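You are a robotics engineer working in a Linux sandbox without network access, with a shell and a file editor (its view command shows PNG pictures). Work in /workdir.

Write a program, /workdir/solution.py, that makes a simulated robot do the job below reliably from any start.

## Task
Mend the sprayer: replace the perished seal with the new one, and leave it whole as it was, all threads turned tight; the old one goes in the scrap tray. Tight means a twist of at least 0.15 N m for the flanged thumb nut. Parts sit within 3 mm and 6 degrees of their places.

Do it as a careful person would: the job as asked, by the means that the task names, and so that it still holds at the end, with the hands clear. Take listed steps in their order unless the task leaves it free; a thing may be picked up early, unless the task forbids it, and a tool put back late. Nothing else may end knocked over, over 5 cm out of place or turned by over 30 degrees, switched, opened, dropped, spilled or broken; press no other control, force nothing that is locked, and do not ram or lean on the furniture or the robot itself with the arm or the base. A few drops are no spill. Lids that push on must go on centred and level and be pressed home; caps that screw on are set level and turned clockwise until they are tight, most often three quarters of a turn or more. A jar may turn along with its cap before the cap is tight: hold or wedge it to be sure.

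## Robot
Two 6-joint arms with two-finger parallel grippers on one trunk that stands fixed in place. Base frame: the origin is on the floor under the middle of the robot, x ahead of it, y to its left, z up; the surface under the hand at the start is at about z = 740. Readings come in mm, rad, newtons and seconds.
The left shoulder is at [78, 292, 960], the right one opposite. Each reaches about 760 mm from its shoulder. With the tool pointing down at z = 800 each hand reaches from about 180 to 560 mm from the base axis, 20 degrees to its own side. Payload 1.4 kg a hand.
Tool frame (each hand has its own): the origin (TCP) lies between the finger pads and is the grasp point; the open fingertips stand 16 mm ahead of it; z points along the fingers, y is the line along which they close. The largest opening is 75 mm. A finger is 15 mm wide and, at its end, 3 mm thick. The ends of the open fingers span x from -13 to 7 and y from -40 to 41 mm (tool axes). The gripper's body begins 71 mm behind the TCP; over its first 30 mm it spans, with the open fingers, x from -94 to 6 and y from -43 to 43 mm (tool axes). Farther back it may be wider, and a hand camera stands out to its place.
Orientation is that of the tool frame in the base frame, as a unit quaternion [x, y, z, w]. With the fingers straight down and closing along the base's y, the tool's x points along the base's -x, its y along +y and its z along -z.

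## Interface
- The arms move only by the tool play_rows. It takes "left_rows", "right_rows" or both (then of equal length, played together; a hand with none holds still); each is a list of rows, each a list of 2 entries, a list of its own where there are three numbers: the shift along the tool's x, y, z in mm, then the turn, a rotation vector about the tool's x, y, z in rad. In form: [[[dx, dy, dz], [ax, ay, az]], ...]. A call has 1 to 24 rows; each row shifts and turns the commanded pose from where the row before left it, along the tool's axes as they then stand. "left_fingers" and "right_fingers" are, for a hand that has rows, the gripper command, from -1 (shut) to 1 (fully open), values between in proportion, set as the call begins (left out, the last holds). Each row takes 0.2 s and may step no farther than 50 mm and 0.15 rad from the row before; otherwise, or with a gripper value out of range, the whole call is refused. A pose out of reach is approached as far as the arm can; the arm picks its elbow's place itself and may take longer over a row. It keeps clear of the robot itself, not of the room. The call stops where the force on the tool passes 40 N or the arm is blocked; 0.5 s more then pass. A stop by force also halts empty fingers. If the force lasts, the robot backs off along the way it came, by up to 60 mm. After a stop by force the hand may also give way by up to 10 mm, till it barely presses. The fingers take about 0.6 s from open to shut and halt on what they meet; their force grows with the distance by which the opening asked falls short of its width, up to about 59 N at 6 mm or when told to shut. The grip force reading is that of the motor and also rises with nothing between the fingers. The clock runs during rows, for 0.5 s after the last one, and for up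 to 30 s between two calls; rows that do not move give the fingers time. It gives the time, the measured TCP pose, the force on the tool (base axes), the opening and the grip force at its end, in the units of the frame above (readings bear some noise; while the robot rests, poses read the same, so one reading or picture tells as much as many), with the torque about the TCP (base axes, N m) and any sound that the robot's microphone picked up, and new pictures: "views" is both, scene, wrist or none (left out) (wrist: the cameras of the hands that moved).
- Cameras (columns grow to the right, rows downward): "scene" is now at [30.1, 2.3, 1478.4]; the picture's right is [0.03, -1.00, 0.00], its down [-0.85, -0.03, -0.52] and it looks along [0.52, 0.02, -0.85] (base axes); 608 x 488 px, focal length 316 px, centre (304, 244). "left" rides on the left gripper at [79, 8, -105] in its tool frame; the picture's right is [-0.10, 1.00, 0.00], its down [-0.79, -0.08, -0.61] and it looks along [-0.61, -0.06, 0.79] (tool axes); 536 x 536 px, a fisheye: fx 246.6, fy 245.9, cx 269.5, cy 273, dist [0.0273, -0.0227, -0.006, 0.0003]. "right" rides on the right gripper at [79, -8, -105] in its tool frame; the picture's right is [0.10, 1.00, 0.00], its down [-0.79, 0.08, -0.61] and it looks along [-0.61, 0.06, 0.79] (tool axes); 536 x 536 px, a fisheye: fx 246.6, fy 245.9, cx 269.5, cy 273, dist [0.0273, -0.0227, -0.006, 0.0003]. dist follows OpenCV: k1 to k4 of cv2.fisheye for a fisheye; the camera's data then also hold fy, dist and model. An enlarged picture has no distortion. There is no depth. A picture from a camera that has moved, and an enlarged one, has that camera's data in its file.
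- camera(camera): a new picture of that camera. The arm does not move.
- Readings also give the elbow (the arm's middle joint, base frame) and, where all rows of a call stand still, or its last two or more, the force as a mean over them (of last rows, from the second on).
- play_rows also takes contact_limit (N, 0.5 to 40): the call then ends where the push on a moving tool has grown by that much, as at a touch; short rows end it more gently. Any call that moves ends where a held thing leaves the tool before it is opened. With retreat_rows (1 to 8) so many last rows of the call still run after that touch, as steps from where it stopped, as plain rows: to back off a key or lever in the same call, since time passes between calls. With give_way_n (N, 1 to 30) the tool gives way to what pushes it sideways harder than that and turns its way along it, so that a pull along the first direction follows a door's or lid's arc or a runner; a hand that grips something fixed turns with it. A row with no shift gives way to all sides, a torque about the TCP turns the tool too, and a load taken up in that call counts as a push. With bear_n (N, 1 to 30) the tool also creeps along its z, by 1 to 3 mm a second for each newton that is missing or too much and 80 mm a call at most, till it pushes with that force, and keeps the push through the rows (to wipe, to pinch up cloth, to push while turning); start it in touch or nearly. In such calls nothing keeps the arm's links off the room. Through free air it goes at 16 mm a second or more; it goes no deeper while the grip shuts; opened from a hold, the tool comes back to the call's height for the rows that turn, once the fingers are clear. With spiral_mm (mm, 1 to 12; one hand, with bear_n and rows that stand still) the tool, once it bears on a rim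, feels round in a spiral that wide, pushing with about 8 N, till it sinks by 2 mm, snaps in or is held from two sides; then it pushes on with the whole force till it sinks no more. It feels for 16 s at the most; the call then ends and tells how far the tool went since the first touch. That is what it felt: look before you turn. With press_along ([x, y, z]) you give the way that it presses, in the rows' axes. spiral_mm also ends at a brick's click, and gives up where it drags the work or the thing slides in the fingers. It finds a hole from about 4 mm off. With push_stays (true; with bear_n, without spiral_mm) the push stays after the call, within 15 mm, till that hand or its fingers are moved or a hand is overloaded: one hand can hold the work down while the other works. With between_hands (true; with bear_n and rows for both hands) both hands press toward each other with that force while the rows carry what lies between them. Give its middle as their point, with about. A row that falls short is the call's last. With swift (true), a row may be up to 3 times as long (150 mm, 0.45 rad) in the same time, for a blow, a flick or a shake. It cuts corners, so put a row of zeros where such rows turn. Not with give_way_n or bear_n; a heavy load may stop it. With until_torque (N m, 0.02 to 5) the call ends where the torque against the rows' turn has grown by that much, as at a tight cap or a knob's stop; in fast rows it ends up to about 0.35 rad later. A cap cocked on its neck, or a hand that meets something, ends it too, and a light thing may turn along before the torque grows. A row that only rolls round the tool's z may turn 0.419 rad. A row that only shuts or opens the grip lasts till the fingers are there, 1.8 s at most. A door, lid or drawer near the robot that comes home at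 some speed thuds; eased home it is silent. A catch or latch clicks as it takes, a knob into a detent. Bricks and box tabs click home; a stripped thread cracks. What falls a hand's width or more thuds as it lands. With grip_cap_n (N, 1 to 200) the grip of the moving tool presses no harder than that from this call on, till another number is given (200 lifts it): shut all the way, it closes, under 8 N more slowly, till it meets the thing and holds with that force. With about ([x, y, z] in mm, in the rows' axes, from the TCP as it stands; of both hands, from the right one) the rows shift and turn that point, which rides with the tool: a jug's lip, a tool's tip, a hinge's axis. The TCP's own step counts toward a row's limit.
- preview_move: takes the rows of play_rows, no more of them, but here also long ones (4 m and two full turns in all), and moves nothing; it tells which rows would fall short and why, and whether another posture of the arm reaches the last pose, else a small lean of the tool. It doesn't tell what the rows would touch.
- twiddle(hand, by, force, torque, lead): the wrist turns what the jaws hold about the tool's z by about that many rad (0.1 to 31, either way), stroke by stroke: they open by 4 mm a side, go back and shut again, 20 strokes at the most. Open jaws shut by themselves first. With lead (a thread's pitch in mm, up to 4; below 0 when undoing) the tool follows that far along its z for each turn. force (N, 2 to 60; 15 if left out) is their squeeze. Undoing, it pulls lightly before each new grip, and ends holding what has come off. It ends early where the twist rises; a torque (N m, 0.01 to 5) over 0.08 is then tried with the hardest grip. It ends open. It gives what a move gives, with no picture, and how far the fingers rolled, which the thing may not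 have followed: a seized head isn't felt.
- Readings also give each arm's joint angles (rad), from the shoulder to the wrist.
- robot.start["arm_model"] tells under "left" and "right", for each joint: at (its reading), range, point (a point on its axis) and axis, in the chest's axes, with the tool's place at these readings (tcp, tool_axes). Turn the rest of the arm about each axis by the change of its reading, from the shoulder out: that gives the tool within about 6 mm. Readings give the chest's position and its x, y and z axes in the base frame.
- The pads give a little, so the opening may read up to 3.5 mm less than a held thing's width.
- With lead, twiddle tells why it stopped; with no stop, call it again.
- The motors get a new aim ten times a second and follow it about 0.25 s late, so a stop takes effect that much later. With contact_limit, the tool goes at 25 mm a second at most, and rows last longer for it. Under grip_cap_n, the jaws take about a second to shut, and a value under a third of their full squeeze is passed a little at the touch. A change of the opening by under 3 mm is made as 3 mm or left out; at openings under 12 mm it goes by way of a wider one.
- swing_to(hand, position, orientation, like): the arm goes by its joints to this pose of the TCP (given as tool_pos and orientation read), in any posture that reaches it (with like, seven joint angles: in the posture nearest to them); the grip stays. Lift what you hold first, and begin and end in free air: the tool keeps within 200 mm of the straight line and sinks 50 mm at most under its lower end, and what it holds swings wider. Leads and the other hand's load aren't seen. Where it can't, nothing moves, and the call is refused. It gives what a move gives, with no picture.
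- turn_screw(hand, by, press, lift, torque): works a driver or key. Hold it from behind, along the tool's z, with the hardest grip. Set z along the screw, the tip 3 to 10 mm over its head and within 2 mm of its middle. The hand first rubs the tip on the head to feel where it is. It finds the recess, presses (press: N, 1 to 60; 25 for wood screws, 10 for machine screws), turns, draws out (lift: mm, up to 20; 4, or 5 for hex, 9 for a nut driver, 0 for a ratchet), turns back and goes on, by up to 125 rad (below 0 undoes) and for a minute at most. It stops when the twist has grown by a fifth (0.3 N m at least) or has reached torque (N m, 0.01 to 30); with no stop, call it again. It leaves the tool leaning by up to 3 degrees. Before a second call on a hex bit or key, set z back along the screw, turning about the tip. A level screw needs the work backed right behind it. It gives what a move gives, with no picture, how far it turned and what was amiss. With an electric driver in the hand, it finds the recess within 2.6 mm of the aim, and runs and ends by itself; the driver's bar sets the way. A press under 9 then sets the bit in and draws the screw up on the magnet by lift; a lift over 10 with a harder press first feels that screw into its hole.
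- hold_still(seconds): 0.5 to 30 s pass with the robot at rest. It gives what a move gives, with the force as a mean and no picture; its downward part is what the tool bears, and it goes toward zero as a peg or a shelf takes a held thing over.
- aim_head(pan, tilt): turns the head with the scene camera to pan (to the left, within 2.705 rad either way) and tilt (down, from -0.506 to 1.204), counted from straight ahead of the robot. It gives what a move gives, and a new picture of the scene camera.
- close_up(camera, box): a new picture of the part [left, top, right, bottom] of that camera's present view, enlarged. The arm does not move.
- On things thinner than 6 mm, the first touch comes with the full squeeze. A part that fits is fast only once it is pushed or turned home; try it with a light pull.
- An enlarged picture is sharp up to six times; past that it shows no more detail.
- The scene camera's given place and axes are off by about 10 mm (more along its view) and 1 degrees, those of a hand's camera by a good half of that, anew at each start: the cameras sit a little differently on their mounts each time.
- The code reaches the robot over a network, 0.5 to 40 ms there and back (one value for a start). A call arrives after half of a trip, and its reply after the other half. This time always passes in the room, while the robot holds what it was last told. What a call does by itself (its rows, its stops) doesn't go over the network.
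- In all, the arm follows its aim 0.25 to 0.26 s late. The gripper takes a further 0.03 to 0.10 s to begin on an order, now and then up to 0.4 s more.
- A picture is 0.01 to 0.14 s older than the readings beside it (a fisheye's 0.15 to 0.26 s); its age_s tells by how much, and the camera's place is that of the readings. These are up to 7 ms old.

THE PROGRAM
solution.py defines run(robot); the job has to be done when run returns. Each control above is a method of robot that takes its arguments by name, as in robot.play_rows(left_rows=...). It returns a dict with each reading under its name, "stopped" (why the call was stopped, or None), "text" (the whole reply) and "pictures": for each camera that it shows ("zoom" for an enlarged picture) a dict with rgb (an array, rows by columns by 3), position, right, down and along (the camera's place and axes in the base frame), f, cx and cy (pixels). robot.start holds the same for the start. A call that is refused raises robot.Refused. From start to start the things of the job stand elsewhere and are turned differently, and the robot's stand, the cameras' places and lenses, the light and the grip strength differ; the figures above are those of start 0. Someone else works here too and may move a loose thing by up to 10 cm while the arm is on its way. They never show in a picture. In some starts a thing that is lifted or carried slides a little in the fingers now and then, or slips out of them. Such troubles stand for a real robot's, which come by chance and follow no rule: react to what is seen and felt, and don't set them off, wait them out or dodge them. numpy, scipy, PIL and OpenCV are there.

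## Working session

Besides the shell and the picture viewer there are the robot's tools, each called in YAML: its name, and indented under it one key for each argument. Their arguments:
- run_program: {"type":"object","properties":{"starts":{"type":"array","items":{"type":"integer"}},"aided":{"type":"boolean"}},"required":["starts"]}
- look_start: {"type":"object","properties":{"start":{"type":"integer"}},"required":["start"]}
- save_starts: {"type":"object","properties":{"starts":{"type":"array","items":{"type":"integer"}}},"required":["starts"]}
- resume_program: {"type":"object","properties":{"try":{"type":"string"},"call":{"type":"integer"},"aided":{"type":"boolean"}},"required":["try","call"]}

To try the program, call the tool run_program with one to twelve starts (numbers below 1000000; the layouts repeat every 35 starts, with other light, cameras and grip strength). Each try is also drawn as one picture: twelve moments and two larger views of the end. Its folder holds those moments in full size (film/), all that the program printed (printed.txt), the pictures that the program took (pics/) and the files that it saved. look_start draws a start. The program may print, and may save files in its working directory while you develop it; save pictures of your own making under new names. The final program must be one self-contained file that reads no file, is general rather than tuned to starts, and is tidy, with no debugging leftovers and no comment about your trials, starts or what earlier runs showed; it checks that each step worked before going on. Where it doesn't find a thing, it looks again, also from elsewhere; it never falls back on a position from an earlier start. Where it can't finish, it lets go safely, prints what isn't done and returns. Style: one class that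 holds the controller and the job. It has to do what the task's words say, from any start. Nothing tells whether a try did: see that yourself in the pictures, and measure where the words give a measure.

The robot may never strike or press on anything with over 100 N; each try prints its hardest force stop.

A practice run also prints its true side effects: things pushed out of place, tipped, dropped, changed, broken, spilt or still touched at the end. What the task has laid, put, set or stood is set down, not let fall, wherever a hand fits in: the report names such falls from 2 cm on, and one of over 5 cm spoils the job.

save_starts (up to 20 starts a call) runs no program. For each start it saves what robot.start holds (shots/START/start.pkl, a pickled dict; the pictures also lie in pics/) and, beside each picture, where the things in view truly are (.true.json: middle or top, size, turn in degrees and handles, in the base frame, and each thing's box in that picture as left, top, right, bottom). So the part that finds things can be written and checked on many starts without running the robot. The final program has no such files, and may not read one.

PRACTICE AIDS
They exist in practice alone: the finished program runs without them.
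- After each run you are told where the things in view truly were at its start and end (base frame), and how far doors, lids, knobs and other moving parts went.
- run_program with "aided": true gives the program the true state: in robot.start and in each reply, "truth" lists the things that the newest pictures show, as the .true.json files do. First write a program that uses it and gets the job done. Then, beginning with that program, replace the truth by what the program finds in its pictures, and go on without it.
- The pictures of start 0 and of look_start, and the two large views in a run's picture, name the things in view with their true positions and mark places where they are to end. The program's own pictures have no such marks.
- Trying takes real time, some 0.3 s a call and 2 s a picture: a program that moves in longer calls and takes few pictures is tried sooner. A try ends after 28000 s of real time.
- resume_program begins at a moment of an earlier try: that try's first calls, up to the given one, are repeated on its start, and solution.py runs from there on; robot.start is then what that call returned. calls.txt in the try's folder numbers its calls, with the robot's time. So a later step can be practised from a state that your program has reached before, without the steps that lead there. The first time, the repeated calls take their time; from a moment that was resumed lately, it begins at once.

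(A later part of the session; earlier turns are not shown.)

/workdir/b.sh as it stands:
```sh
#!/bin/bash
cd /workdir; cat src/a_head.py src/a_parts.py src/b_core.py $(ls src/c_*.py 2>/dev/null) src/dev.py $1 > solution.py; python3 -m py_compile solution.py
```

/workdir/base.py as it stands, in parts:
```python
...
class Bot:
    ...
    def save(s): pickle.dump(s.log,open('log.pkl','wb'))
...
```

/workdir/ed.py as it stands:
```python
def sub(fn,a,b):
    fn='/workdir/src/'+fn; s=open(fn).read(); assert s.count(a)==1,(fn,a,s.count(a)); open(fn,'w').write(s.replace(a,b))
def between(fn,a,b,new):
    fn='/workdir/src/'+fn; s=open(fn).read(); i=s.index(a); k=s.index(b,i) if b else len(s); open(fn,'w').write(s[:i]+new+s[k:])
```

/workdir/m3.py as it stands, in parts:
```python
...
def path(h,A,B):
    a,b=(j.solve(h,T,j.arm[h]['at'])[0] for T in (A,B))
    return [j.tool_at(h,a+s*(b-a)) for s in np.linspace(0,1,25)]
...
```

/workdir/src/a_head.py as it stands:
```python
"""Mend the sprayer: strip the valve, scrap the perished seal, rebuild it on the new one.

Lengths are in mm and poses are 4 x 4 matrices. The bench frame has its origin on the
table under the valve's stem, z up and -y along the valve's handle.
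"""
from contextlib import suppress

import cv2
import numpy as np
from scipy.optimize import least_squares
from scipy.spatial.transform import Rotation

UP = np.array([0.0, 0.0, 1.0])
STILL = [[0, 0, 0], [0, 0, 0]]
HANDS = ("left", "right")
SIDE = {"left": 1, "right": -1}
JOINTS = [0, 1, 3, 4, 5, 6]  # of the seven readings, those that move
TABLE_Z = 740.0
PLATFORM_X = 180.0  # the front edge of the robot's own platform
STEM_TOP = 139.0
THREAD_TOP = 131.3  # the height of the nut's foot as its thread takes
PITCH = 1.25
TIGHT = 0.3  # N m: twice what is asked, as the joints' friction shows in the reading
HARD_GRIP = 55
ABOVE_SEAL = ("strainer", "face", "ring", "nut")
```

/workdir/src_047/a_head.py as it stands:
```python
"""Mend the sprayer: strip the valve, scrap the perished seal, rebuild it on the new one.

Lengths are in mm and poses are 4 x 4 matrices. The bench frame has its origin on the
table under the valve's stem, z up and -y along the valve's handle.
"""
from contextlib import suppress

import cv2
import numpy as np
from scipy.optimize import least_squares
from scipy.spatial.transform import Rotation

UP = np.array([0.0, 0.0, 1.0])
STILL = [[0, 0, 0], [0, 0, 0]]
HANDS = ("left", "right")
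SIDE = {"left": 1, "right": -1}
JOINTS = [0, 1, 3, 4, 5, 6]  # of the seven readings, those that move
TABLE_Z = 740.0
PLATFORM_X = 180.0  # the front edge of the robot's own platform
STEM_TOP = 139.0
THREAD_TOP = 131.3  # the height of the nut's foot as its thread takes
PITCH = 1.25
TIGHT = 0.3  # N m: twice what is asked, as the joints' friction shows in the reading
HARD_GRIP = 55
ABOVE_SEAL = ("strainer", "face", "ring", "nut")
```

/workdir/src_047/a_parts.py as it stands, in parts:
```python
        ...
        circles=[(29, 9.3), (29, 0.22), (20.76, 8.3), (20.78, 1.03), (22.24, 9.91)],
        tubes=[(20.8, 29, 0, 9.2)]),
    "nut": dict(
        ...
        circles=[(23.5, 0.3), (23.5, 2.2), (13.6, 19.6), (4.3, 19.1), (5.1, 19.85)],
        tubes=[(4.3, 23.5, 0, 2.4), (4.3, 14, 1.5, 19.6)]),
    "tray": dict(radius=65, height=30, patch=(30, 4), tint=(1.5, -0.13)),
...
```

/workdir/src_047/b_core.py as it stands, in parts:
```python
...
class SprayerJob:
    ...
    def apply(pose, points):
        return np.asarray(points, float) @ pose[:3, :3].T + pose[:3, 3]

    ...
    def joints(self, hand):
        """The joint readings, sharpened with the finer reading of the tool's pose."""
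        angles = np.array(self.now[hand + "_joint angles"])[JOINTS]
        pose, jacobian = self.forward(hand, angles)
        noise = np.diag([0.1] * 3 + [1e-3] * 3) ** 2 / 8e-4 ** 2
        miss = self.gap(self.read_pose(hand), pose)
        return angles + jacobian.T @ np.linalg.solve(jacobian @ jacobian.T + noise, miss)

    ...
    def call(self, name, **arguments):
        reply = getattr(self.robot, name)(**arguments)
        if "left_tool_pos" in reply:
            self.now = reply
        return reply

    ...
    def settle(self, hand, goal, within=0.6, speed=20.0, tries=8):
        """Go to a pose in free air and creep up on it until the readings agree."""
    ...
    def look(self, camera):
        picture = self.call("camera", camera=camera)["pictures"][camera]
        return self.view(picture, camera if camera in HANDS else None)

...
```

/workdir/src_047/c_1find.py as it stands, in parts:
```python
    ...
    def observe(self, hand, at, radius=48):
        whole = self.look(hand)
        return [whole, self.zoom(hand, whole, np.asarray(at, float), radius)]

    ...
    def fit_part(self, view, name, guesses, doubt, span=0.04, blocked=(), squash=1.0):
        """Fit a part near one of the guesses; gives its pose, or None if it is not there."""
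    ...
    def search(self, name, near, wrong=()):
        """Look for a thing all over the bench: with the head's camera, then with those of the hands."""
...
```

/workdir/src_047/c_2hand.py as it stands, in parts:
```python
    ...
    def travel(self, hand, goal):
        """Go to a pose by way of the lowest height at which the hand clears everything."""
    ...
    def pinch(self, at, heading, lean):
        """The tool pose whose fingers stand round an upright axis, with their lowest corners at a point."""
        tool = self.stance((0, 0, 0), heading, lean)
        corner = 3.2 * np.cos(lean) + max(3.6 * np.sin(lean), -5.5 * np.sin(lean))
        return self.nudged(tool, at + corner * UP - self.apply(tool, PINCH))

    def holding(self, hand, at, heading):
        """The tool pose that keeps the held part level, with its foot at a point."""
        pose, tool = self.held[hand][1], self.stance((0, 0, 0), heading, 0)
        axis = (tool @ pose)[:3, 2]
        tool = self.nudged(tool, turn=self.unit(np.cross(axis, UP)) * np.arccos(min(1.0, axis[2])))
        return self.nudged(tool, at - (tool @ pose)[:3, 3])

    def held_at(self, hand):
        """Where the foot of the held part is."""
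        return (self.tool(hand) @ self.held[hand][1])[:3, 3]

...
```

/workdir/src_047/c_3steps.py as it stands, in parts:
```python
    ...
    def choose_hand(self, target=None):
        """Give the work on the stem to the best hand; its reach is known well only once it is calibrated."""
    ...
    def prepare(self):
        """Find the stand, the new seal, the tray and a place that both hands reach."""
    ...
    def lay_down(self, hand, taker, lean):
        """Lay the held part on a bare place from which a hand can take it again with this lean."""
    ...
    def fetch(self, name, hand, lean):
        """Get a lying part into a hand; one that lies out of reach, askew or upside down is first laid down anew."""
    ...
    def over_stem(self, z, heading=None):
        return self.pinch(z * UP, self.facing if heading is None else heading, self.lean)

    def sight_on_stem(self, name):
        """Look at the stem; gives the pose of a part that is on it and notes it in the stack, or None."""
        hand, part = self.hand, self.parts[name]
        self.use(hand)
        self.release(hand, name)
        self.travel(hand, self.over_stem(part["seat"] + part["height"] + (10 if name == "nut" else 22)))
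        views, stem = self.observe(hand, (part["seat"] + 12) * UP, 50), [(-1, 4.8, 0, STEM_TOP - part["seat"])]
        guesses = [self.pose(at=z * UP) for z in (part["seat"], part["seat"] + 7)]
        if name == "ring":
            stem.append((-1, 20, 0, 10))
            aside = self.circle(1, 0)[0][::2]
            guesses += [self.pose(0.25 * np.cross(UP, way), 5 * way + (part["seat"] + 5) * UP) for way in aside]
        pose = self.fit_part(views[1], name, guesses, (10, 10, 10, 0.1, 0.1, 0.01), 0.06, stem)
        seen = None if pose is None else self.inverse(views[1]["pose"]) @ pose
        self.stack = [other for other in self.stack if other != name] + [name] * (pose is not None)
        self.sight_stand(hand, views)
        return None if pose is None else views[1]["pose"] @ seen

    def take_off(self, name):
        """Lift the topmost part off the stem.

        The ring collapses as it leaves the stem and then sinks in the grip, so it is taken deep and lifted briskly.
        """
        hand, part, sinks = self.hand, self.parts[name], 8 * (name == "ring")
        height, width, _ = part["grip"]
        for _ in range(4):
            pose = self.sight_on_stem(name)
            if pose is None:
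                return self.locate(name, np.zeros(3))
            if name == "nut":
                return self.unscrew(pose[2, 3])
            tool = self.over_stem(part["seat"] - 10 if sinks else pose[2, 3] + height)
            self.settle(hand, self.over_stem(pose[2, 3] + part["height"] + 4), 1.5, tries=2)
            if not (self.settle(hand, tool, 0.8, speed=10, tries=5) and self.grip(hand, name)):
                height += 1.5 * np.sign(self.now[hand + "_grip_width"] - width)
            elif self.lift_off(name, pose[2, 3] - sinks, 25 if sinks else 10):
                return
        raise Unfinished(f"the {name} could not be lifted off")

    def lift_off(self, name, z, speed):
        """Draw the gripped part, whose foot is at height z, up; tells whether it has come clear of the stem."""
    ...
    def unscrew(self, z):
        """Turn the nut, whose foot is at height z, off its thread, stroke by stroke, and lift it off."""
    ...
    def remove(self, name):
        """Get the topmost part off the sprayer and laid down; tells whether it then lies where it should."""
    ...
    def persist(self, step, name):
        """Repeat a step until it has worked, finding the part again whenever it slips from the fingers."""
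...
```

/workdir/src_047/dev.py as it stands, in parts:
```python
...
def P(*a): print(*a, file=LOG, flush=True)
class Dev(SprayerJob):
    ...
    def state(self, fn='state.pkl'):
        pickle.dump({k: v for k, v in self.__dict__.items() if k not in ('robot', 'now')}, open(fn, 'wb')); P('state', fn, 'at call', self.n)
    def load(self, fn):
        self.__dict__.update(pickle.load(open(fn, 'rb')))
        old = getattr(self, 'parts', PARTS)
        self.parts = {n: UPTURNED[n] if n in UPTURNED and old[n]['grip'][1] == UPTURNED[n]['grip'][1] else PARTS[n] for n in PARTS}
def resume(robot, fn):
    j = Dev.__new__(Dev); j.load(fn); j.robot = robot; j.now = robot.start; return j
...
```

```bash
cd /workdir && python3 - <<'E'
for s in (42702,43406,49021):
    L=[l.split() for l in open(f'runs/048_start{s}/calls.txt')]
    cams=[i for i,l in enumerate(L) if l[3]=='close_up']
    a,b=cams[-2],cams[-1]
    t=[float(l[1]) for l in L[a:b]]
    print(s,a+1,' '.join('%.1f'%(y-x) if y-x<2.6 else '\n [%d] %.1f'%(a+i+2,y-x) for i,(x,y) in enumerate(zip(t,t[1:]))))
E
```

```text
42702 569 1.5 0.7 0.7 0.8 0.7 0.7 0.7 1.9 0.9 1.2 0.7 2.3 1.5 
 [583] 3.8 0.8 0.8 0.7 1.9 
 [588] 3.9 1.5 
 [590] 3.8 0.7 1.9 
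 [593] 3.7 1.2 
 [595] 3.8 2.1 
 [597] 3.8 1.5 
 [599] 4.0 0.7 0.7 1.9 
 [603] 3.7 1.2 
 [605] 3.7 1.9 
 [607] 3.8 1.5 
 [609] 3.8 1.9 
 [611] 3.8 1.5 
 [613] 3.8 1.9 
 [615] 3.8 1.6 
 [617] 3.8 0.8 1.9 
 [620] 3.7 1.1 
 [622] 3.8 0.7 1.9 
 [625] 3.7 2.0 
 [627] 3.7 0.8 0.7 0.8 1.9 
 [632] 3.8 1.5 
 [634] 3.7 0.8 1.9 
 [637] 3.7 1.1 
 [639] 3.8 0.7 1.9 
 [642] 3.8 1.5 
 [644] 3.7 2.0 
 [646] 3.7 1.5 
 [648] 3.9 2.1 
 [650] 3.8 1.1 
 [652] 3.7 0.7 0.7 0.8 1.9 
 [657] 3.7 1.1 
 [659] 3.8 2.1 
 [661] 3.8 1.1 
 [663] 3.7 2.0 
 [665] 3.7 1.1 
 [667] 4.2 2.1 
 [669] 3.8 2.0 
 [671] 3.7 1.9 
 [673] 3.8 1.1 
 [675] 3.8 1.9 
 [677] 3.7 1.5 
 [679] 3.8 1.5 0.9 0.9 0.9 1.0 0.9 0.9 0.9 0.9 1.0 0.9 0.9 0.9 0.9 2.4 1.1 
 [696] 3.7 0.7 0.8 0.9 1.5 0.9 0.9 1.0 0.9 0.9 0.9 1.0 0.9 0.9 0.9 0.9 0.9 1.0 2.3 2.0 
 [716] 3.7 0.7 1.2 1.5 0.9 0.9 0.9 0.9 1.0 0.9 0.9 0.9 0.9 1.0 1.0 0.9 0.9 2.3 1.1 
 [735] 4.3 0.9 0.9 1.0 1.3 0.9 0.9 0.7 0.8 0.7 1.9 0.9 0.9 0.9 1.0 0.9 0.9 0.9 0.9 1.0 0.9 0.9 0.9 0.9 2.4 1.5 
 [761] 4.2 1.0 0.9 0.7 1.3 1.1 0.9 1.6 0.9 0.9 0.9 0.9 1.0 0.9 0.9 0.9 0.9 0.9 1.0 0.9 0.9 2.3 1.1 
 [784] 3.8 0.7 1.5 0.9 1.0 0.9 0.9 0.9 1.0 0.9 0.9 0.9 0.9 0.9 1.0 0.9 1.2 1.1 2.3 0.9 0.8 0.7 1.5 0.9 0.9 1.1 0.1 
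 [811] 4.2 0.0
43406 535 
 [536] 19.0 0.9 1.2 0.9 0.9 1.2 0.9 0.8 1.5 0.9 1.2 0.7 
 [548] 3.2 1.1 
 [550] 5.6 0.7 1.0 0.7 0.7 2.2 
 [556] 5.4 1.1 
 [558] 5.4 0.7 0.7 0.8 0.7 2.2 
 [564] 5.3 1.2 
 [566] 5.3 0.8 0.9 1.0 0.7 2.3 
 [572] 5.5 1.6 
 [574] 5.5 0.7 0.9 0.8 0.7 2.1 
 [580] 5.4 1.6 
 [582] 5.4 0.7 0.8 1.0 0.7 2.4 
 [588] 5.3 1.2 
 [590] 5.4 0.7 0.9 0.8 0.7 2.1 
 [596] 6.3 1.1 
 [598] 5.4 0.7 0.9 1.0 0.9 2.2 
 [604] 5.4 1.1 
 [606] 5.4 1.1 0.9 1.0 2.3 
 [611] 5.4 0.7 1.2 
 [614] 5.3 0.8 1.1 1.0 0.9 2.1 
 [620] 5.4 0.8 1.1 
 [623] 5.4 0.7 0.9 1.0 0.9 2.2 
 [629] 5.3 0.8 1.1 
 [632] 5.4 0.7 1.0 0.9 1.0 2.1 
 [638] 5.4 1.1 
 [640] 5.4 0.7 1.0 0.7 0.7 2.2 
 [646] 5.3 1.2 
 [648] 5.4 0.7 0.9 1.0 0.9 2.1 
 [654] 5.4 1.1 
 [656] 5.6 0.7 1.0 0.9 1.0 1.5 0.9 1.0 0.9 1.0 0.9 0.9 1.0 0.9 1.0 0.9 0.9 1.0 0.9 
 [675] 4.2 1.1 
 [677] 5.4 0.7 1.0 0.9 1.0 1.5 0.9 1.0 0.9 1.0 0.9 1.0 0.9 0.9 1.0 0.9 1.0 0.9 1.0 
 [696] 4.1 1.2 
 [698] 5.4 0.8 1.1 1.0 0.9 1.6 0.9 1.0 0.9 0.9 1.0 0.9 0.9 1.0 0.9 1.0 0.9 1.0 0.9 
 [717] 4.2 1.1 
 [719] 5.4 0.7 1.1 1.1 1.0 1.5 0.9 1.0 0.9 1.0 0.9 0.9 1.0 0.9 1.0 0.9 0.9 1.0 0.9 
 [738] 3.1 1.1 
 [740] 4.4 1.2 1.1 1.0 1.5 0.9 1.0 0.9 1.0 0.9 0.9 1.2 0.1 
 [753] 4.9 0.1
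49021 574 1.8 0.9 1.0 0.7 1.0 0.7 0.7 0.8 1.5 0.9 1.2 0.7 2.5 1.1 
 [589] 3.8 0.7 0.8 0.7 1.9 
 [594] 3.8 1.1 
 [596] 3.8 2.1 
 [598] 3.8 1.1 
 [600] 3.8 0.7 0.8 0.7 2.3 
 [605] 3.9 1.1 
 [607] 3.8 1.9 
 [609] 3.8 1.1 
 [611] 4.0 0.7 0.8 0.7 2.0 
 [616] 3.7 1.2 
 [618] 3.8 2.0 
 [620] 3.7 1.1 
 [622] 3.9 1.9 
 [624] 3.8 1.2 
 [626] 3.7 0.8 0.8 0.7 2.2 
 [631] 3.7 1.6 
 [633] 3.8 1.9 
 [635] 3.8 1.1 
 [637] 3.8 1.9 
 [639] 3.8 1.6 
 [641] 3.9 2.2 
 [643] 3.7 1.1 
 [645] 3.8 2.1 
 [647] 3.8 1.6 
 [649] 3.7 2.0 
 [651] 3.8 1.2 
 [653] 3.8 1.9 
 [655] 3.9 1.1 
 [657] 3.8 1.9 
 [659] 3.8 1.1 
 [661] 3.8 1.9 
 [663] 3.8 1.1 
 [665] 3.8 1.9 
 [667] 3.8 1.5 
 [669] 3.8 0.7 0.8 0.9 2.0 
 [674] 3.8 1.6 
 [676] 3.8 2.1 2.3 1.1 2.0 0.8 0.9 1.2 1.5 1.0 1.1 1.0 0.9 0.9 1.2 0.0 
 [692] 3.8 0.0
```

```bash
cd /workdir && sed -n 10,42p src/a_parts.py | head -12 && python3 - <<'E'
from ed import *
sub('c_3steps.py','''    def sight_on_stem(self, name):
''','''    def askew(self, tilt, aside, z):
        """Poses all round the stem for a part that is off to one side and hangs down there."""
        ways = [np.array([np.cos(angle), np.sin(angle), 0]) for angle in np.arange(0, 2 * np.pi, 0.225 / tilt)]
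        return [self.pose(tilt * np.cross(UP, way), aside * way + z * UP) for way in ways]

    def fit_on_stem(self, view, name):
        """Fit a part that sits on the stem or else is caught on its tip; gives its pose, or None."""
        part, doubt = self.parts[name], (10, 10, 10, 0.1, 0.1, 0.01)
        guesses = [self.pose(at=z * UP) for z in (part["seat"], part["seat"] + 7)]
        stem = [(-1, 4.8, 0, STEM_TOP - part["seat"])]
        if name == "ring":
            stem.append((-1, 20, 0, 10))
            guesses += self.askew(0.25, 5, part["seat"] + 5)
        pose = self.fit_part(view, name, guesses, doubt, 0.06, stem)
        if pose is None and "caught" in part:
            pose = self.fit_part(view, name, self.askew(*part["caught"]), doubt, 0.1, stem)
        return pose

    def sight_on_stem(self, name):
''')
between('c_3steps.py','''        views, stem = self.observe(hand, (part["seat"] + 12) * UP, 50)''','''        seen = None if pose is None''','''        views = self.observe(hand, (part["seat"] + 12) * UP, 50)
        pose = self.fit_on_stem(views[1], name)
''')
sub('c_3steps.py','''    def take_off(self, name):
''','''    def astride(self, name, pose, z):
        """The tool pose that grips a part on the stem at height z; a tilted one is taken by its level diameter."""
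        if pose[2, 2] > STEEP:
            return self.over_stem(z)
        turn = (np.arctan2(pose[1, 2], pose[0, 2]) - self.facing + np.pi / 2) % np.pi - np.pi / 2
        middle = self.apply(pose, self.parts[name]["height"] / 2 * UP)
        return self.pinch(np.r_[middle[:2], z], np.clip(self.facing + turn, *self.stroke), self.lean)

    def take_off(self, name):
''')
sub('c_3steps.py','''            if name == "nut":
                return self.unscrew(pose[2, 3])
            tool = self.over_stem(part["seat"] - 10 if sinks else pose[2, 3] + height)
            self.settle(hand, self.over_stem(pose[2, 3] + part["height"] + 4), 1.5, tries=2)
''','''            if name == "nut" and pose[2, 2] > STEEP:
                return self.unscrew(pose[2, 3])
            tool = self.astride(name, pose, pose[2, 3] + height if not sinks else part["seat"] - 10)
            self.settle(hand, self.astride(name, pose, pose[2, 3] + part["height"] + 4), 1.5, tries=2)
''')
sub('c_3steps.py','pose[2, 3] + height if not sinks else part["seat"] - 10','part["seat"] - 10 if sinks else pose[2, 3] + height')
sub('a_head.py','HARD_GRIP = 55\n','HARD_GRIP = 55\nSTEEP = np.cos(0.35)  # a part that is tilted more is not threaded on the stem\n')
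sub('a_parts.py','tubes=[(20.8, 29, 0, 9.2)]),','tubes=[(20.8, 29, 0, 9.2)], caught=(0.55, 9, 119)),')
sub('a_parts.py','tubes=[(4.3, 23.5, 0, 2.4), (4.3, 14, 1.5, 19.6)]),','tubes=[(4.3, 23.5, 0, 2.4), (4.3, 14, 1.5, 19.6)], caught=(0.55, 10, 134)),')
E
cat ed.py; grep -n "def sight_on_stem" -A16 src/c_3steps.py
python3 - <<'E'
import glob,os,json
from PIL import Image,ImageDraw
fs=[f for f in sorted(glob.glob('/workdir/runs/048_start44107/pics/4[3-9]*.png')) if 'zoom' not in f][1:7]
S=440;C=3
im=Image.new('RGB',(S*C,S*((len(fs)+C-1)//C)))
for i,f in enumerate(fs):
    t=Image.open(f).convert('RGB')
    print(f[-14:],json.load(open(f[:-3]+'json'))['position'])
    t=t.resize((S,S),Image.LANCZOS)
    dr=ImageDraw.Draw(t);dr.rectangle((0,0,60,12),fill='black');dr.text((2,0),os.path.basename(f)[:9],fill='yellow')
    im.paste(t,(i%C*S,i//C*S))
im.save('/tmp/a.png')
E
```

```text
)
PINCH = np.array([1.0, 0.0, 13.0])
FINGERTIP = np.array([3.0, 0.0, 16.3])
CAMERA = np.array([79.0, 0.0, -105.0])

# Heights count from a part's foot. seat: where the foot belongs on the stem. circles: edges, as
# (radius, height). tubes: the body, as (inner, outer, bottom, top). patch: a circle on which it
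# has its tint, log(red / green) and log(blue / green). grip: the fingertips' height, the width
# there and the squeeze. least: the smallest opening that this grip may read.
SEAL = dict(
    seat=82, radius=22.5, height=10, grip=(2.5, 45, 14), least=40.5, soft=True, patch=(14, 10),
    circles=[(22.4, 9.55), (22.35, 0.2), (5.02, 8.85), (6.2, 10.1)], tubes=[(5, 22.4, 0, 9.5)])
def sub(fn,a,b):
    fn='/workdir/src/'+fn; s=open(fn).read(); assert s.count(a)==1,(fn,a,s.count(a)); open(fn,'w').write(s.replace(a,b))
def between(fn,a,b,new):
    fn='/workdir/src/'+fn; s=open(fn).read(); i=s.index(a); k=s.index(b,i) if b else len(s); open(fn,'w').write(s[:i]+new+s[k:])
305:    def sight_on_stem(self, name):
306-        """Look at the stem; gives the pose of a part that is on it and notes it in the stack, or None."""
307-        hand, part = self.hand, self.parts[name]
308-        self.use(hand)
309-        self.release(hand, name)
310-        self.travel(hand, self.over_stem(part["seat"] + part["height"] + (10 if name == "nut" else 22)))
311-        views = self.observe(hand, (part["seat"] + 12) * UP, 50)
312-        pose = self.fit_on_stem(views[1], name)
313-        seen = None if pose is None else self.inverse(views[1]["pose"]) @ pose
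314-        self.stack = [other for other in self.stack if other != name] + [name] * (pose is not None)
315-        self.sight_stand(hand, views)
316-        return None if pose is None else views[1]["pose"] @ seen
317-
318-    def astride(self, name, pose, z):
319-        """The tool pose that grips a part on the stem at height z; a tilted one is taken by its level diameter."""
320-        if pose[2, 2] > STEEP:
321-            return self.over_stem(z)
/437_right.png [405.7, -208.8, 873.1]
/443_right.png [481.8, -238.9, 879.4]
/457_right.png [474.4, -239.9, 837.3]
/471_right.png [477.2, -238.0, 841.8]
/481_right.png [480.8, -237.9, 837.9]
/483_right.png [480.8, -237.9, 837.9]
```

View /tmp/a.png

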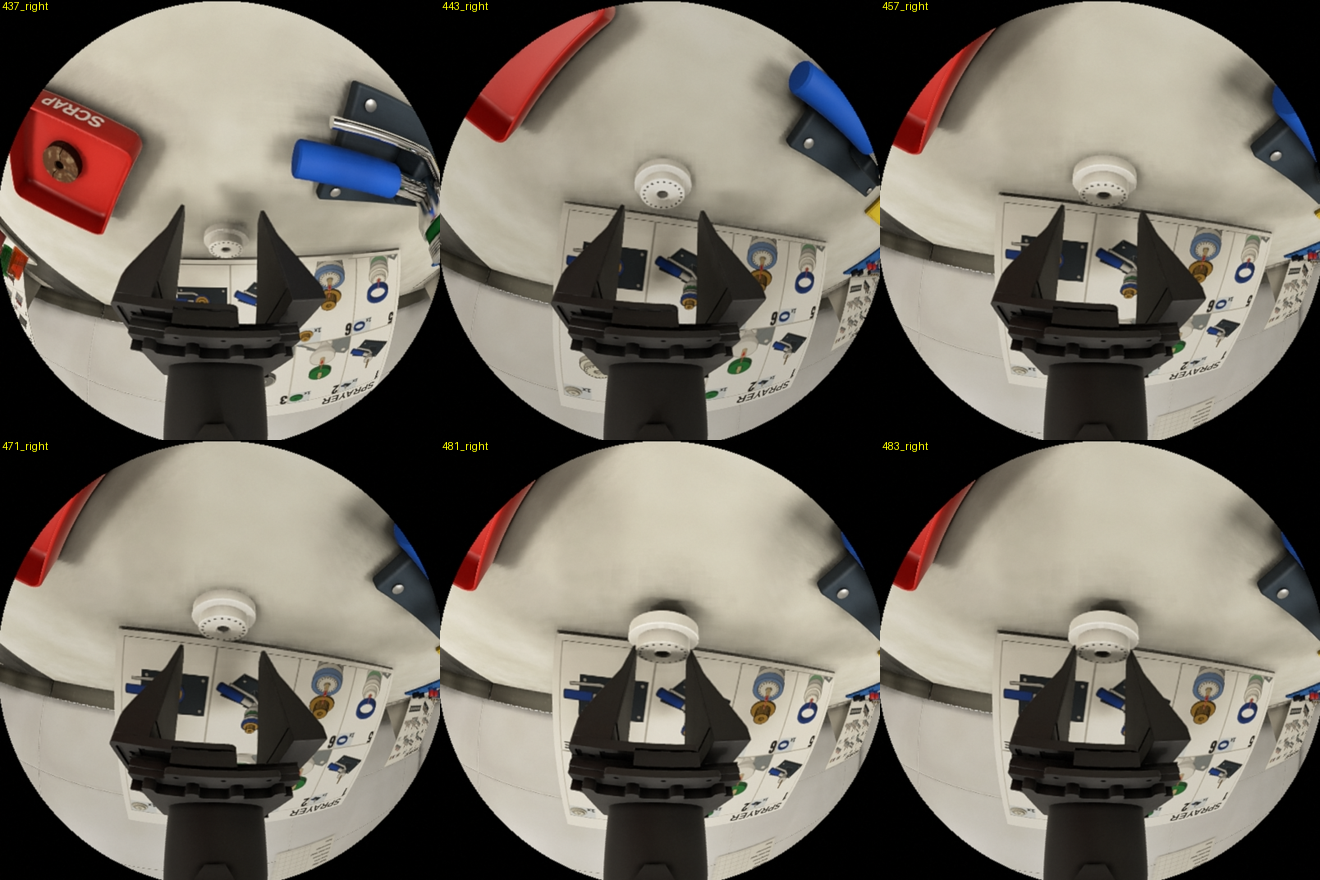

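```bash
cd /workdir && python3 - <<'E'
from ed import *
sub('a_parts.py','''# there and the squeeze. least: the smallest opening that this grip may read.
''','''# there and the squeeze. least: the smallest opening that this grip may read. caught: the tilt, the
# offset and the height at which a fallen part can hang on the stem's tip.
''')
E
cat > e30.py <<'E'
def run(robot):
    j=Dev(robot)
    try:
        j.stack=['old seal','strainer','face']; j.prepare(); j.lying['nut']=j.search('nut',np.zeros(3))
        j.choose_hand(); j.stack.append('ring'); j.state('ready.pkl')
        j.persist(j.remove,'ring')
    except Exception:
        P(traceback.format_exc())
    j.look('scene'); P(j.tr('ring')); j.state()
E
./b.sh e30.py
```

```text
(no output)
```

resume_program:
  try: "048_start46212"
  call: 245
  aided: true

```text
start 46212: the program ran to its end; ended at 550 s after 56 calls; force stops 0; side effects: none; picture: runs/051_start46212/film.png
truly, at the start (base frame, mm): new seal middle [402.0, 313.0, 753.0], turned 33.0 degrees; gauze strainer middle [415.0, 61.0, 838.0], turned -90.0 degrees; spray face middle [415.0, 61.0, 854.0], turned -90.0 degrees; bumper ring middle [415.0, 61.0, 859.0], turned -90.0 degrees; flanged thumb nut middle [415.0, 61.0, 874.0], turned -90.0 degrees; perished seal middle [415.0, 61.0, 827.0], turned -90.0 degrees; scrap tray top [399.0, -181.0, 744.0], turned 75.0 degrees; scrap tray middle [399.0, -181.0, 755.0], turned -105.0 degrees; yellow spares board middle [381.0, 286.0, 744.0], turned -83.0 degrees; spray valve stand middle [415.0, 40.0, 809.0], turned -90.0 degrees; green water glass middle [452.0, -634.0, 784.0], turned 90.0 degrees; red coffee beaker middle [550.0, -634.0, 782.0], turned 90.0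 degrees; leaflet middle [686.0, -24.0, 873.0], turned -92.0 degrees; red coffee beaker middle [452.0, -714.0, 782.0], turned 90.0 degrees; amber water glass middle [648.0, -634.0, 781.0], turned 90.0 degrees; wash jet middle [502.0, 550.0, 763.0], turned 90.0 degrees
truly, at the end (base frame, mm): new seal middle [402.0, 313.0, 753.0], turned 33.0 degrees; gauze strainer middle [415.0, 61.0, 838.0], turned -90.0 degrees; spray face middle [415.0, 62.0, 854.0], turned -90.0 degrees; bumper ring middle [362.0, 239.0, 753.0], turned -105.0 degrees; flanged thumb nut middle [324.0, -59.0, 750.0], turned -122.0 degrees; perished seal middle [415.0, 61.0, 827.0], turned -90.0 degrees; scrap tray top [399.0, -181.0, 744.0], turned 75.0 degrees; yellow spares board middle [381.0, 286.0, 744.0], turned -83.0 degrees; spray valve stand middle [415.0, 40.0, 809.0], turned -90.0 degrees; green water glass middle [452.0, -634.0, 784.0], turned 90.0 degrees; scrap tray middle [399.0, -181.0, 755.0], turned -105.0 degrees; red coffee beaker middle [452.0, -714.0, 782.0], turned 90.0 degrees; red coffee beaker middle [550.0, -634.0, 782.0], turned 90.0 degrees; leaflet middle [686.0, -24.0, 873.0], turned -92.0 degrees; wash jet middle [626.0, 550.0, 763.0], turned 90.0 degrees; blue jet board middle [595.0, 580.0, 749.0], turned -90.0 degrees
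```

```bash
cd /workdir && cut -c1-210 runs/051_start46212/dbg.txt | tail -32; cat > e31.py <<'E'
def run(robot):
    j=resume(robot,'/workdir/runs/034_start123/st0131_drop.pkl'); j.n+=3; j.aim[j.active]=j.joints(j.active); first=[1]
    def step(name):
        if first: first.pop(); raise Dropped
        return j.remove(name)
    try:
        j.persist(step,j.held[j.active][0])
    except Exception:
        P(traceback.format_exc())
    j.look('scene'); P(j.tr('nut')); j.state()
E
./b.sh e31.py
```

```text
[3-5 t437.9] find_stand -> True
[7-7 t437.9] spot . new seal [60.0, 240.0, 4.0] . . -> [-12.4, 256.6, 4.0]
[5-7 t437.9] search new seal [0.0, 0.0, 0.0] -> [-12.4, 256.6, 4.0]
[9-9 t437.9] spot . tray [60.0, -240.0, 4.0] . . -> [-14.6, -248.1, 0.0]
[7-9 t437.9] search tray [0.0, 0.0, 0.0] -> [-14.6, -248.1, 0.0]
[0-12 t437.9] prepare -> None
[14-14 t437.9] spot . nut [60.0, 80.0, 4.0] . . -> None
[15-15 t437.9] spot . nut [-100.0, -80.0, 4.0] . . -> [-94.7, -122.7, 4.0]
[12-15 t437.9] search nut [0.0, 0.0, 0.0] -> [-94.7, -122.7, 4.0]
[18-20 t446.5] find_fingers left -> True
   [22] stand l True n25 q0.81 [0.77 4.96 1.71 0.25 2.96 0.81] trim [0.03 0.   0.05]
   [26] stand l True n25 q0.83 [-0.49  1.39 -0.7   0.27  0.01  0.04] trim [-0.43  0.4  -0.23]
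   [30] stand l True n25 q0.84 [-1.99  0.34  0.37 -0.06 -0.04 -0.06] trim [-1.52  0.5   0.13]
[15-30 t478.9] calibrate left -> None
choose left 0.18 [-2.11  0.99] -0.61 stem [417.12  62.83 740.  ]
choose left 0.18 [-2.11  0.99] -0.61 stem [417.12  62.83 740.  ]
state ready.pkl at call 30
state st0030_remove.pkl at call 30
choose left 0.18 [-2.11  0.99] -0.61 stem [417.12  62.83 740.  ]
   [34] fit ring q0.39 None guess [  0.   0. 114.] true [-9.0, -7.0, 118.0] tilt 32 yaw -89.0
   [34] fit ring q0.94 (array([ -8.53,  -5.13, 119.2 ]), array([-22.25, -20.04])) guess [  9.   0. 119.] true [-9.0, -7.0, 118.0] tilt 32 yaw -89.0
   [34] stand l False n25 q0.66 [0. 0. 0. 0. 0. 0.] trim [-1.52  0.5   0.13]
[30-34 t497.7] sight_on_stem ring -> [-8.5, -5.1, 119.2]
[39 t534.0] fingers 0 25 l [-12.14  -7.62 120.13] lag [ -9.  17. -12.   4.  -2.   2.] F [-1.6, -0.6, 1.6] T [0.02, -0.03, 0.01] w 56.6 22.6
   [42] fit ring q0.42 None guess [ -0.76  -1.13 157.12] true [-9.0, -7.0, 154.0] tilt 32 yaw -89.0
[39-42 t535.6] lift_off ring 111.2 . -> True
[47-51 t546.5] lower left . . -> 2.1
[45-53 t549.4] set_down left [-50.0, 180.0, 8.0] 0.55 -> True
   [55] fit ring q0.92 (array([-55.75, 179.41,   8.51]), array([ 0.5, -0.7])) guess [-46.56 181.86   8.  ] true [-53.0, 178.0, 8.0] tilt 0 yaw -105.0
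[30-55 t549.4] remove ring -> True
true [-53.0, 178.0, 8.0] tilt 0 yaw -105.0
state state.pkl at call 56
```

resume_program:
  try: "034_start123"
  call: 134
  aided: true

```text
start 123: the program ran to its end; ended at 327 s after 32 calls; force stops 0; side effects: none; picture: runs/052_start123/film.png
truly, at the start (base frame, mm): new seal middle [308.0, 279.0, 753.0], turned 21.0 degrees; gauze strainer middle [365.0, 61.0, 838.0], turned -90.0 degrees; spray face middle [365.0, 61.0, 854.0], turned -90.0 degrees; bumper ring middle [365.0, 61.0, 859.0], turned -90.0 degrees; flanged thumb nut middle [365.0, 61.0, 874.0], turned -90.0 degrees; perished seal middle [365.0, 61.0, 827.0], turned -90.0 degrees; scrap tray top [382.0, -224.0, 744.0], turned 62.0 degrees; spray valve stand middle [365.0, 40.0, 809.0], turned -90.0 degrees; yellow spares board middle [315.0, 321.0, 744.0], turned -93.0 degrees; scrap tray middle [382.0, -224.0, 755.0], turned -118.0 degrees; leaflet middle [666.0, 22.0, 873.0], turned -82.0 degrees
truly, at the end (base frame, mm): gauze strainer middle [365.0, 61.0, 838.0], turned -90.0 degrees; spray face middle [365.0, 61.0, 854.0], turned -90.0 degrees; bumper ring middle [365.0, 61.0, 859.0], turned -90.0 degrees; flanged thumb nut middle [264.0, -24.0, 750.0], turned -120.0 degrees; perished seal middle [365.0, 61.0, 827.0], turned -90.0 degrees; scrap tray top [382.0, -224.0, 744.0], turned 62.0 degrees; spray valve stand middle [365.0, 40.0, 809.0], turned -90.0 degrees; scrap tray middle [382.0, -224.0, 755.0], turned -118.0 degrees; green water glass middle [402.0, -634.0, 784.0], turned 90.0 degrees; yellow spares board middle [315.0, 321.0, 744.0], turned -93.0 degrees; red coffee beaker middle [500.0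, -634.0, 782.0], turned 90.0 degrees; red coffee beaker middle [402.0, -714.0, 782.0], turned 90.0 degrees; leaflet middle [666.0, 22.0, 873.0], turned -82.0 degrees; amber water glass middle [598.0, -634.0, 781.0], turned 90.0 degrees
```

```bash
cd /workdir && cut -c1-210 runs/052_start123/dbg.txt | tail -32
```

```text
[135 t264.4] LOCATE nut l [ -6.44   0.49 184.86] lag [-0.  1. -0.  0. -0.  1.] F [-0.1, -0.8, 0.4] T [-0.02, -0.01, 0.02] w 45.6 0.0
    true [-11.0, 6.0, 134.0] tilt 32 yaw -82.0
   [139] fit nut q0.35 None guess [  0.   0. 124.] true [-11.0, 6.0, 134.0] tilt 32 yaw -82.0
   [139] fit nut q0.87 (array([ -3.82,   4.66, 134.81]), array([-26.01,  15.46])) guess [ 10.   0. 134.] true [-11.0, 6.0, 134.0] tilt 32 yaw -82.0
   [139] stand l False n25 q0.73 [0. 0. 0. 0. 0. 0.] trim [ 2.27  0.82 -0.32]
[136-139 t265.6] sight_on_stem nut -> [-3.8, 4.7, 134.8]
   located True [0. 0. 0.] true [-11.0, 6.0, 134.0] tilt 32 yaw -82.0
state st0139_remove.pkl at call 139
choose left 0.18 [-2.17  0.93] -0.67 stem [372.22  52.01 740.  ]
   [142] fit nut q0.41 None guess [  0.   0. 124.] true [-11.0, 6.0, 134.0] tilt 32 yaw -82.0
   [142] fit nut q0.91 (array([ -4.01,   3.65, 135.43]), array([-25.95,  16.9 ])) guess [ 10.   0. 134.] true [-11.0, 6.0, 134.0] tilt 32 yaw -82.0
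   [142] stand l False n25 q0.72 [0. 0. 0. 0. 0. 0.] trim [ 2.27  0.82 -0.32]
[139-142 t286.1] sight_on_stem nut -> [-4.0, 3.7, 135.4]
[150 t313.8] fingers 0 34 l [ -9.72   7.94 159.12] lag [ -2.  13. -12.   3.   1.   3.] F [0.7, -0.3, 0.3] T [-0.01, 0.03, 0.0] w 26.4 30.7
   [153] fit nut q0.51 None guess [ -0.09   0.73 155.22] true [-12.0, 7.0, 154.0] tilt 32 yaw -81.0
[150-153 t315.3] lift_off nut 135.43 . -> True
[158-161 t324.2] lower left . . -> 11.3
[156-163 t326.6] set_down left [-100.0, -90.0, 0.0] -1.32 -> True
   [165] fit nut q0.88 (array([-99.06, -88.16,  -1.06]), array([-0.69,  1.14])) guess [-100.08  -87.11    0.  ] true [-101.0, -85.0, 0.0] tilt 0 yaw -120.0
[139-165 t326.6] remove nut -> True
true [-101.0, -85.0, 0.0] tilt 0 yaw -120.0
state state.pkl at call 166
```

```bash
cd /workdir && python3 - <<'E'
from ed import *
sub('c_3steps.py','''            elif self.lift_off(name, pose[2, 3] - sinks, 25 if sinks else 10):
                return
''','''            elif self.lift_off(name, pose[2, 3] - sinks - droop, 25 if sinks else 10):
                if pose[2, 2] <= STEEP:
                    self.lay_down(hand, hand, self.lean)
                return
''')
sub('c_3steps.py','''            tool = self.astride(name, pose, part["seat"]''','''            droop = part["radius"] / 2 * np.linalg.norm(pose[:2, 2])
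            tool = self.astride(name, pose, part["seat"]''')
sub('c_3steps.py','''"""Lift the topmost part off the stem.
''','''"""Lift the topmost part off the stem; one that hung askew there is laid down at once.
''')
E
cat > e32.py <<'E'
def drop(j,name,step):
    hand=j.hand; r,a=j.rng.uniform(6,20),j.rng.uniform(0,2*np.pi)
    j.travel(hand,j.holding(hand,np.array([r*np.cos(a),r*np.sin(a),j.rng.uniform(150,162)]),j.facing))
    j.state(f'st{j.n:04d}_drop.pkl'); P('FORCED DROP',name,'at',j.held_at(hand),'call',j.n)
    j.call('play_rows',**{hand+'_rows':[STILL]*3,hand+'_fingers':min(1,(j.parts[name]['grip'][1]+10)/37.5-1)})
    first=[1]
    def s(name):
        if first: first.pop(); raise Dropped
        return step(name)
    j.persist(s,name); P('RECOVERED',name,j.n)
def run(robot):
    j=Dev(robot); P('wall',time.strftime('%X'))
    j.rng=np.random.default_rng(int(robot.start['pictures']['scene']['rgb'].sum()))
    try:
        j.prepare(); j.persist(j.remove,'nut'); j.persist(j.remove,'ring')
        for name,step in (('ring',j.remove),('ring',j.mount_part),('nut',j.remove),('nut',j.mount_part)):
            j.choose_hand(j.lying[name][:3,3]); j.fetch(name,j.hand,j.lean); drop(j,name,step)
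        j.use(None); print('ALL OK')
    except Exception:
        P(traceback.format_exc()); print('EXC',traceback.format_exc()[-100:])
    j.look('scene')
    for name in ('nut','ring'): P('END',name,j.tr(name))
    j.state()
E
./b.sh e32.py
```

```text
(no output)
```

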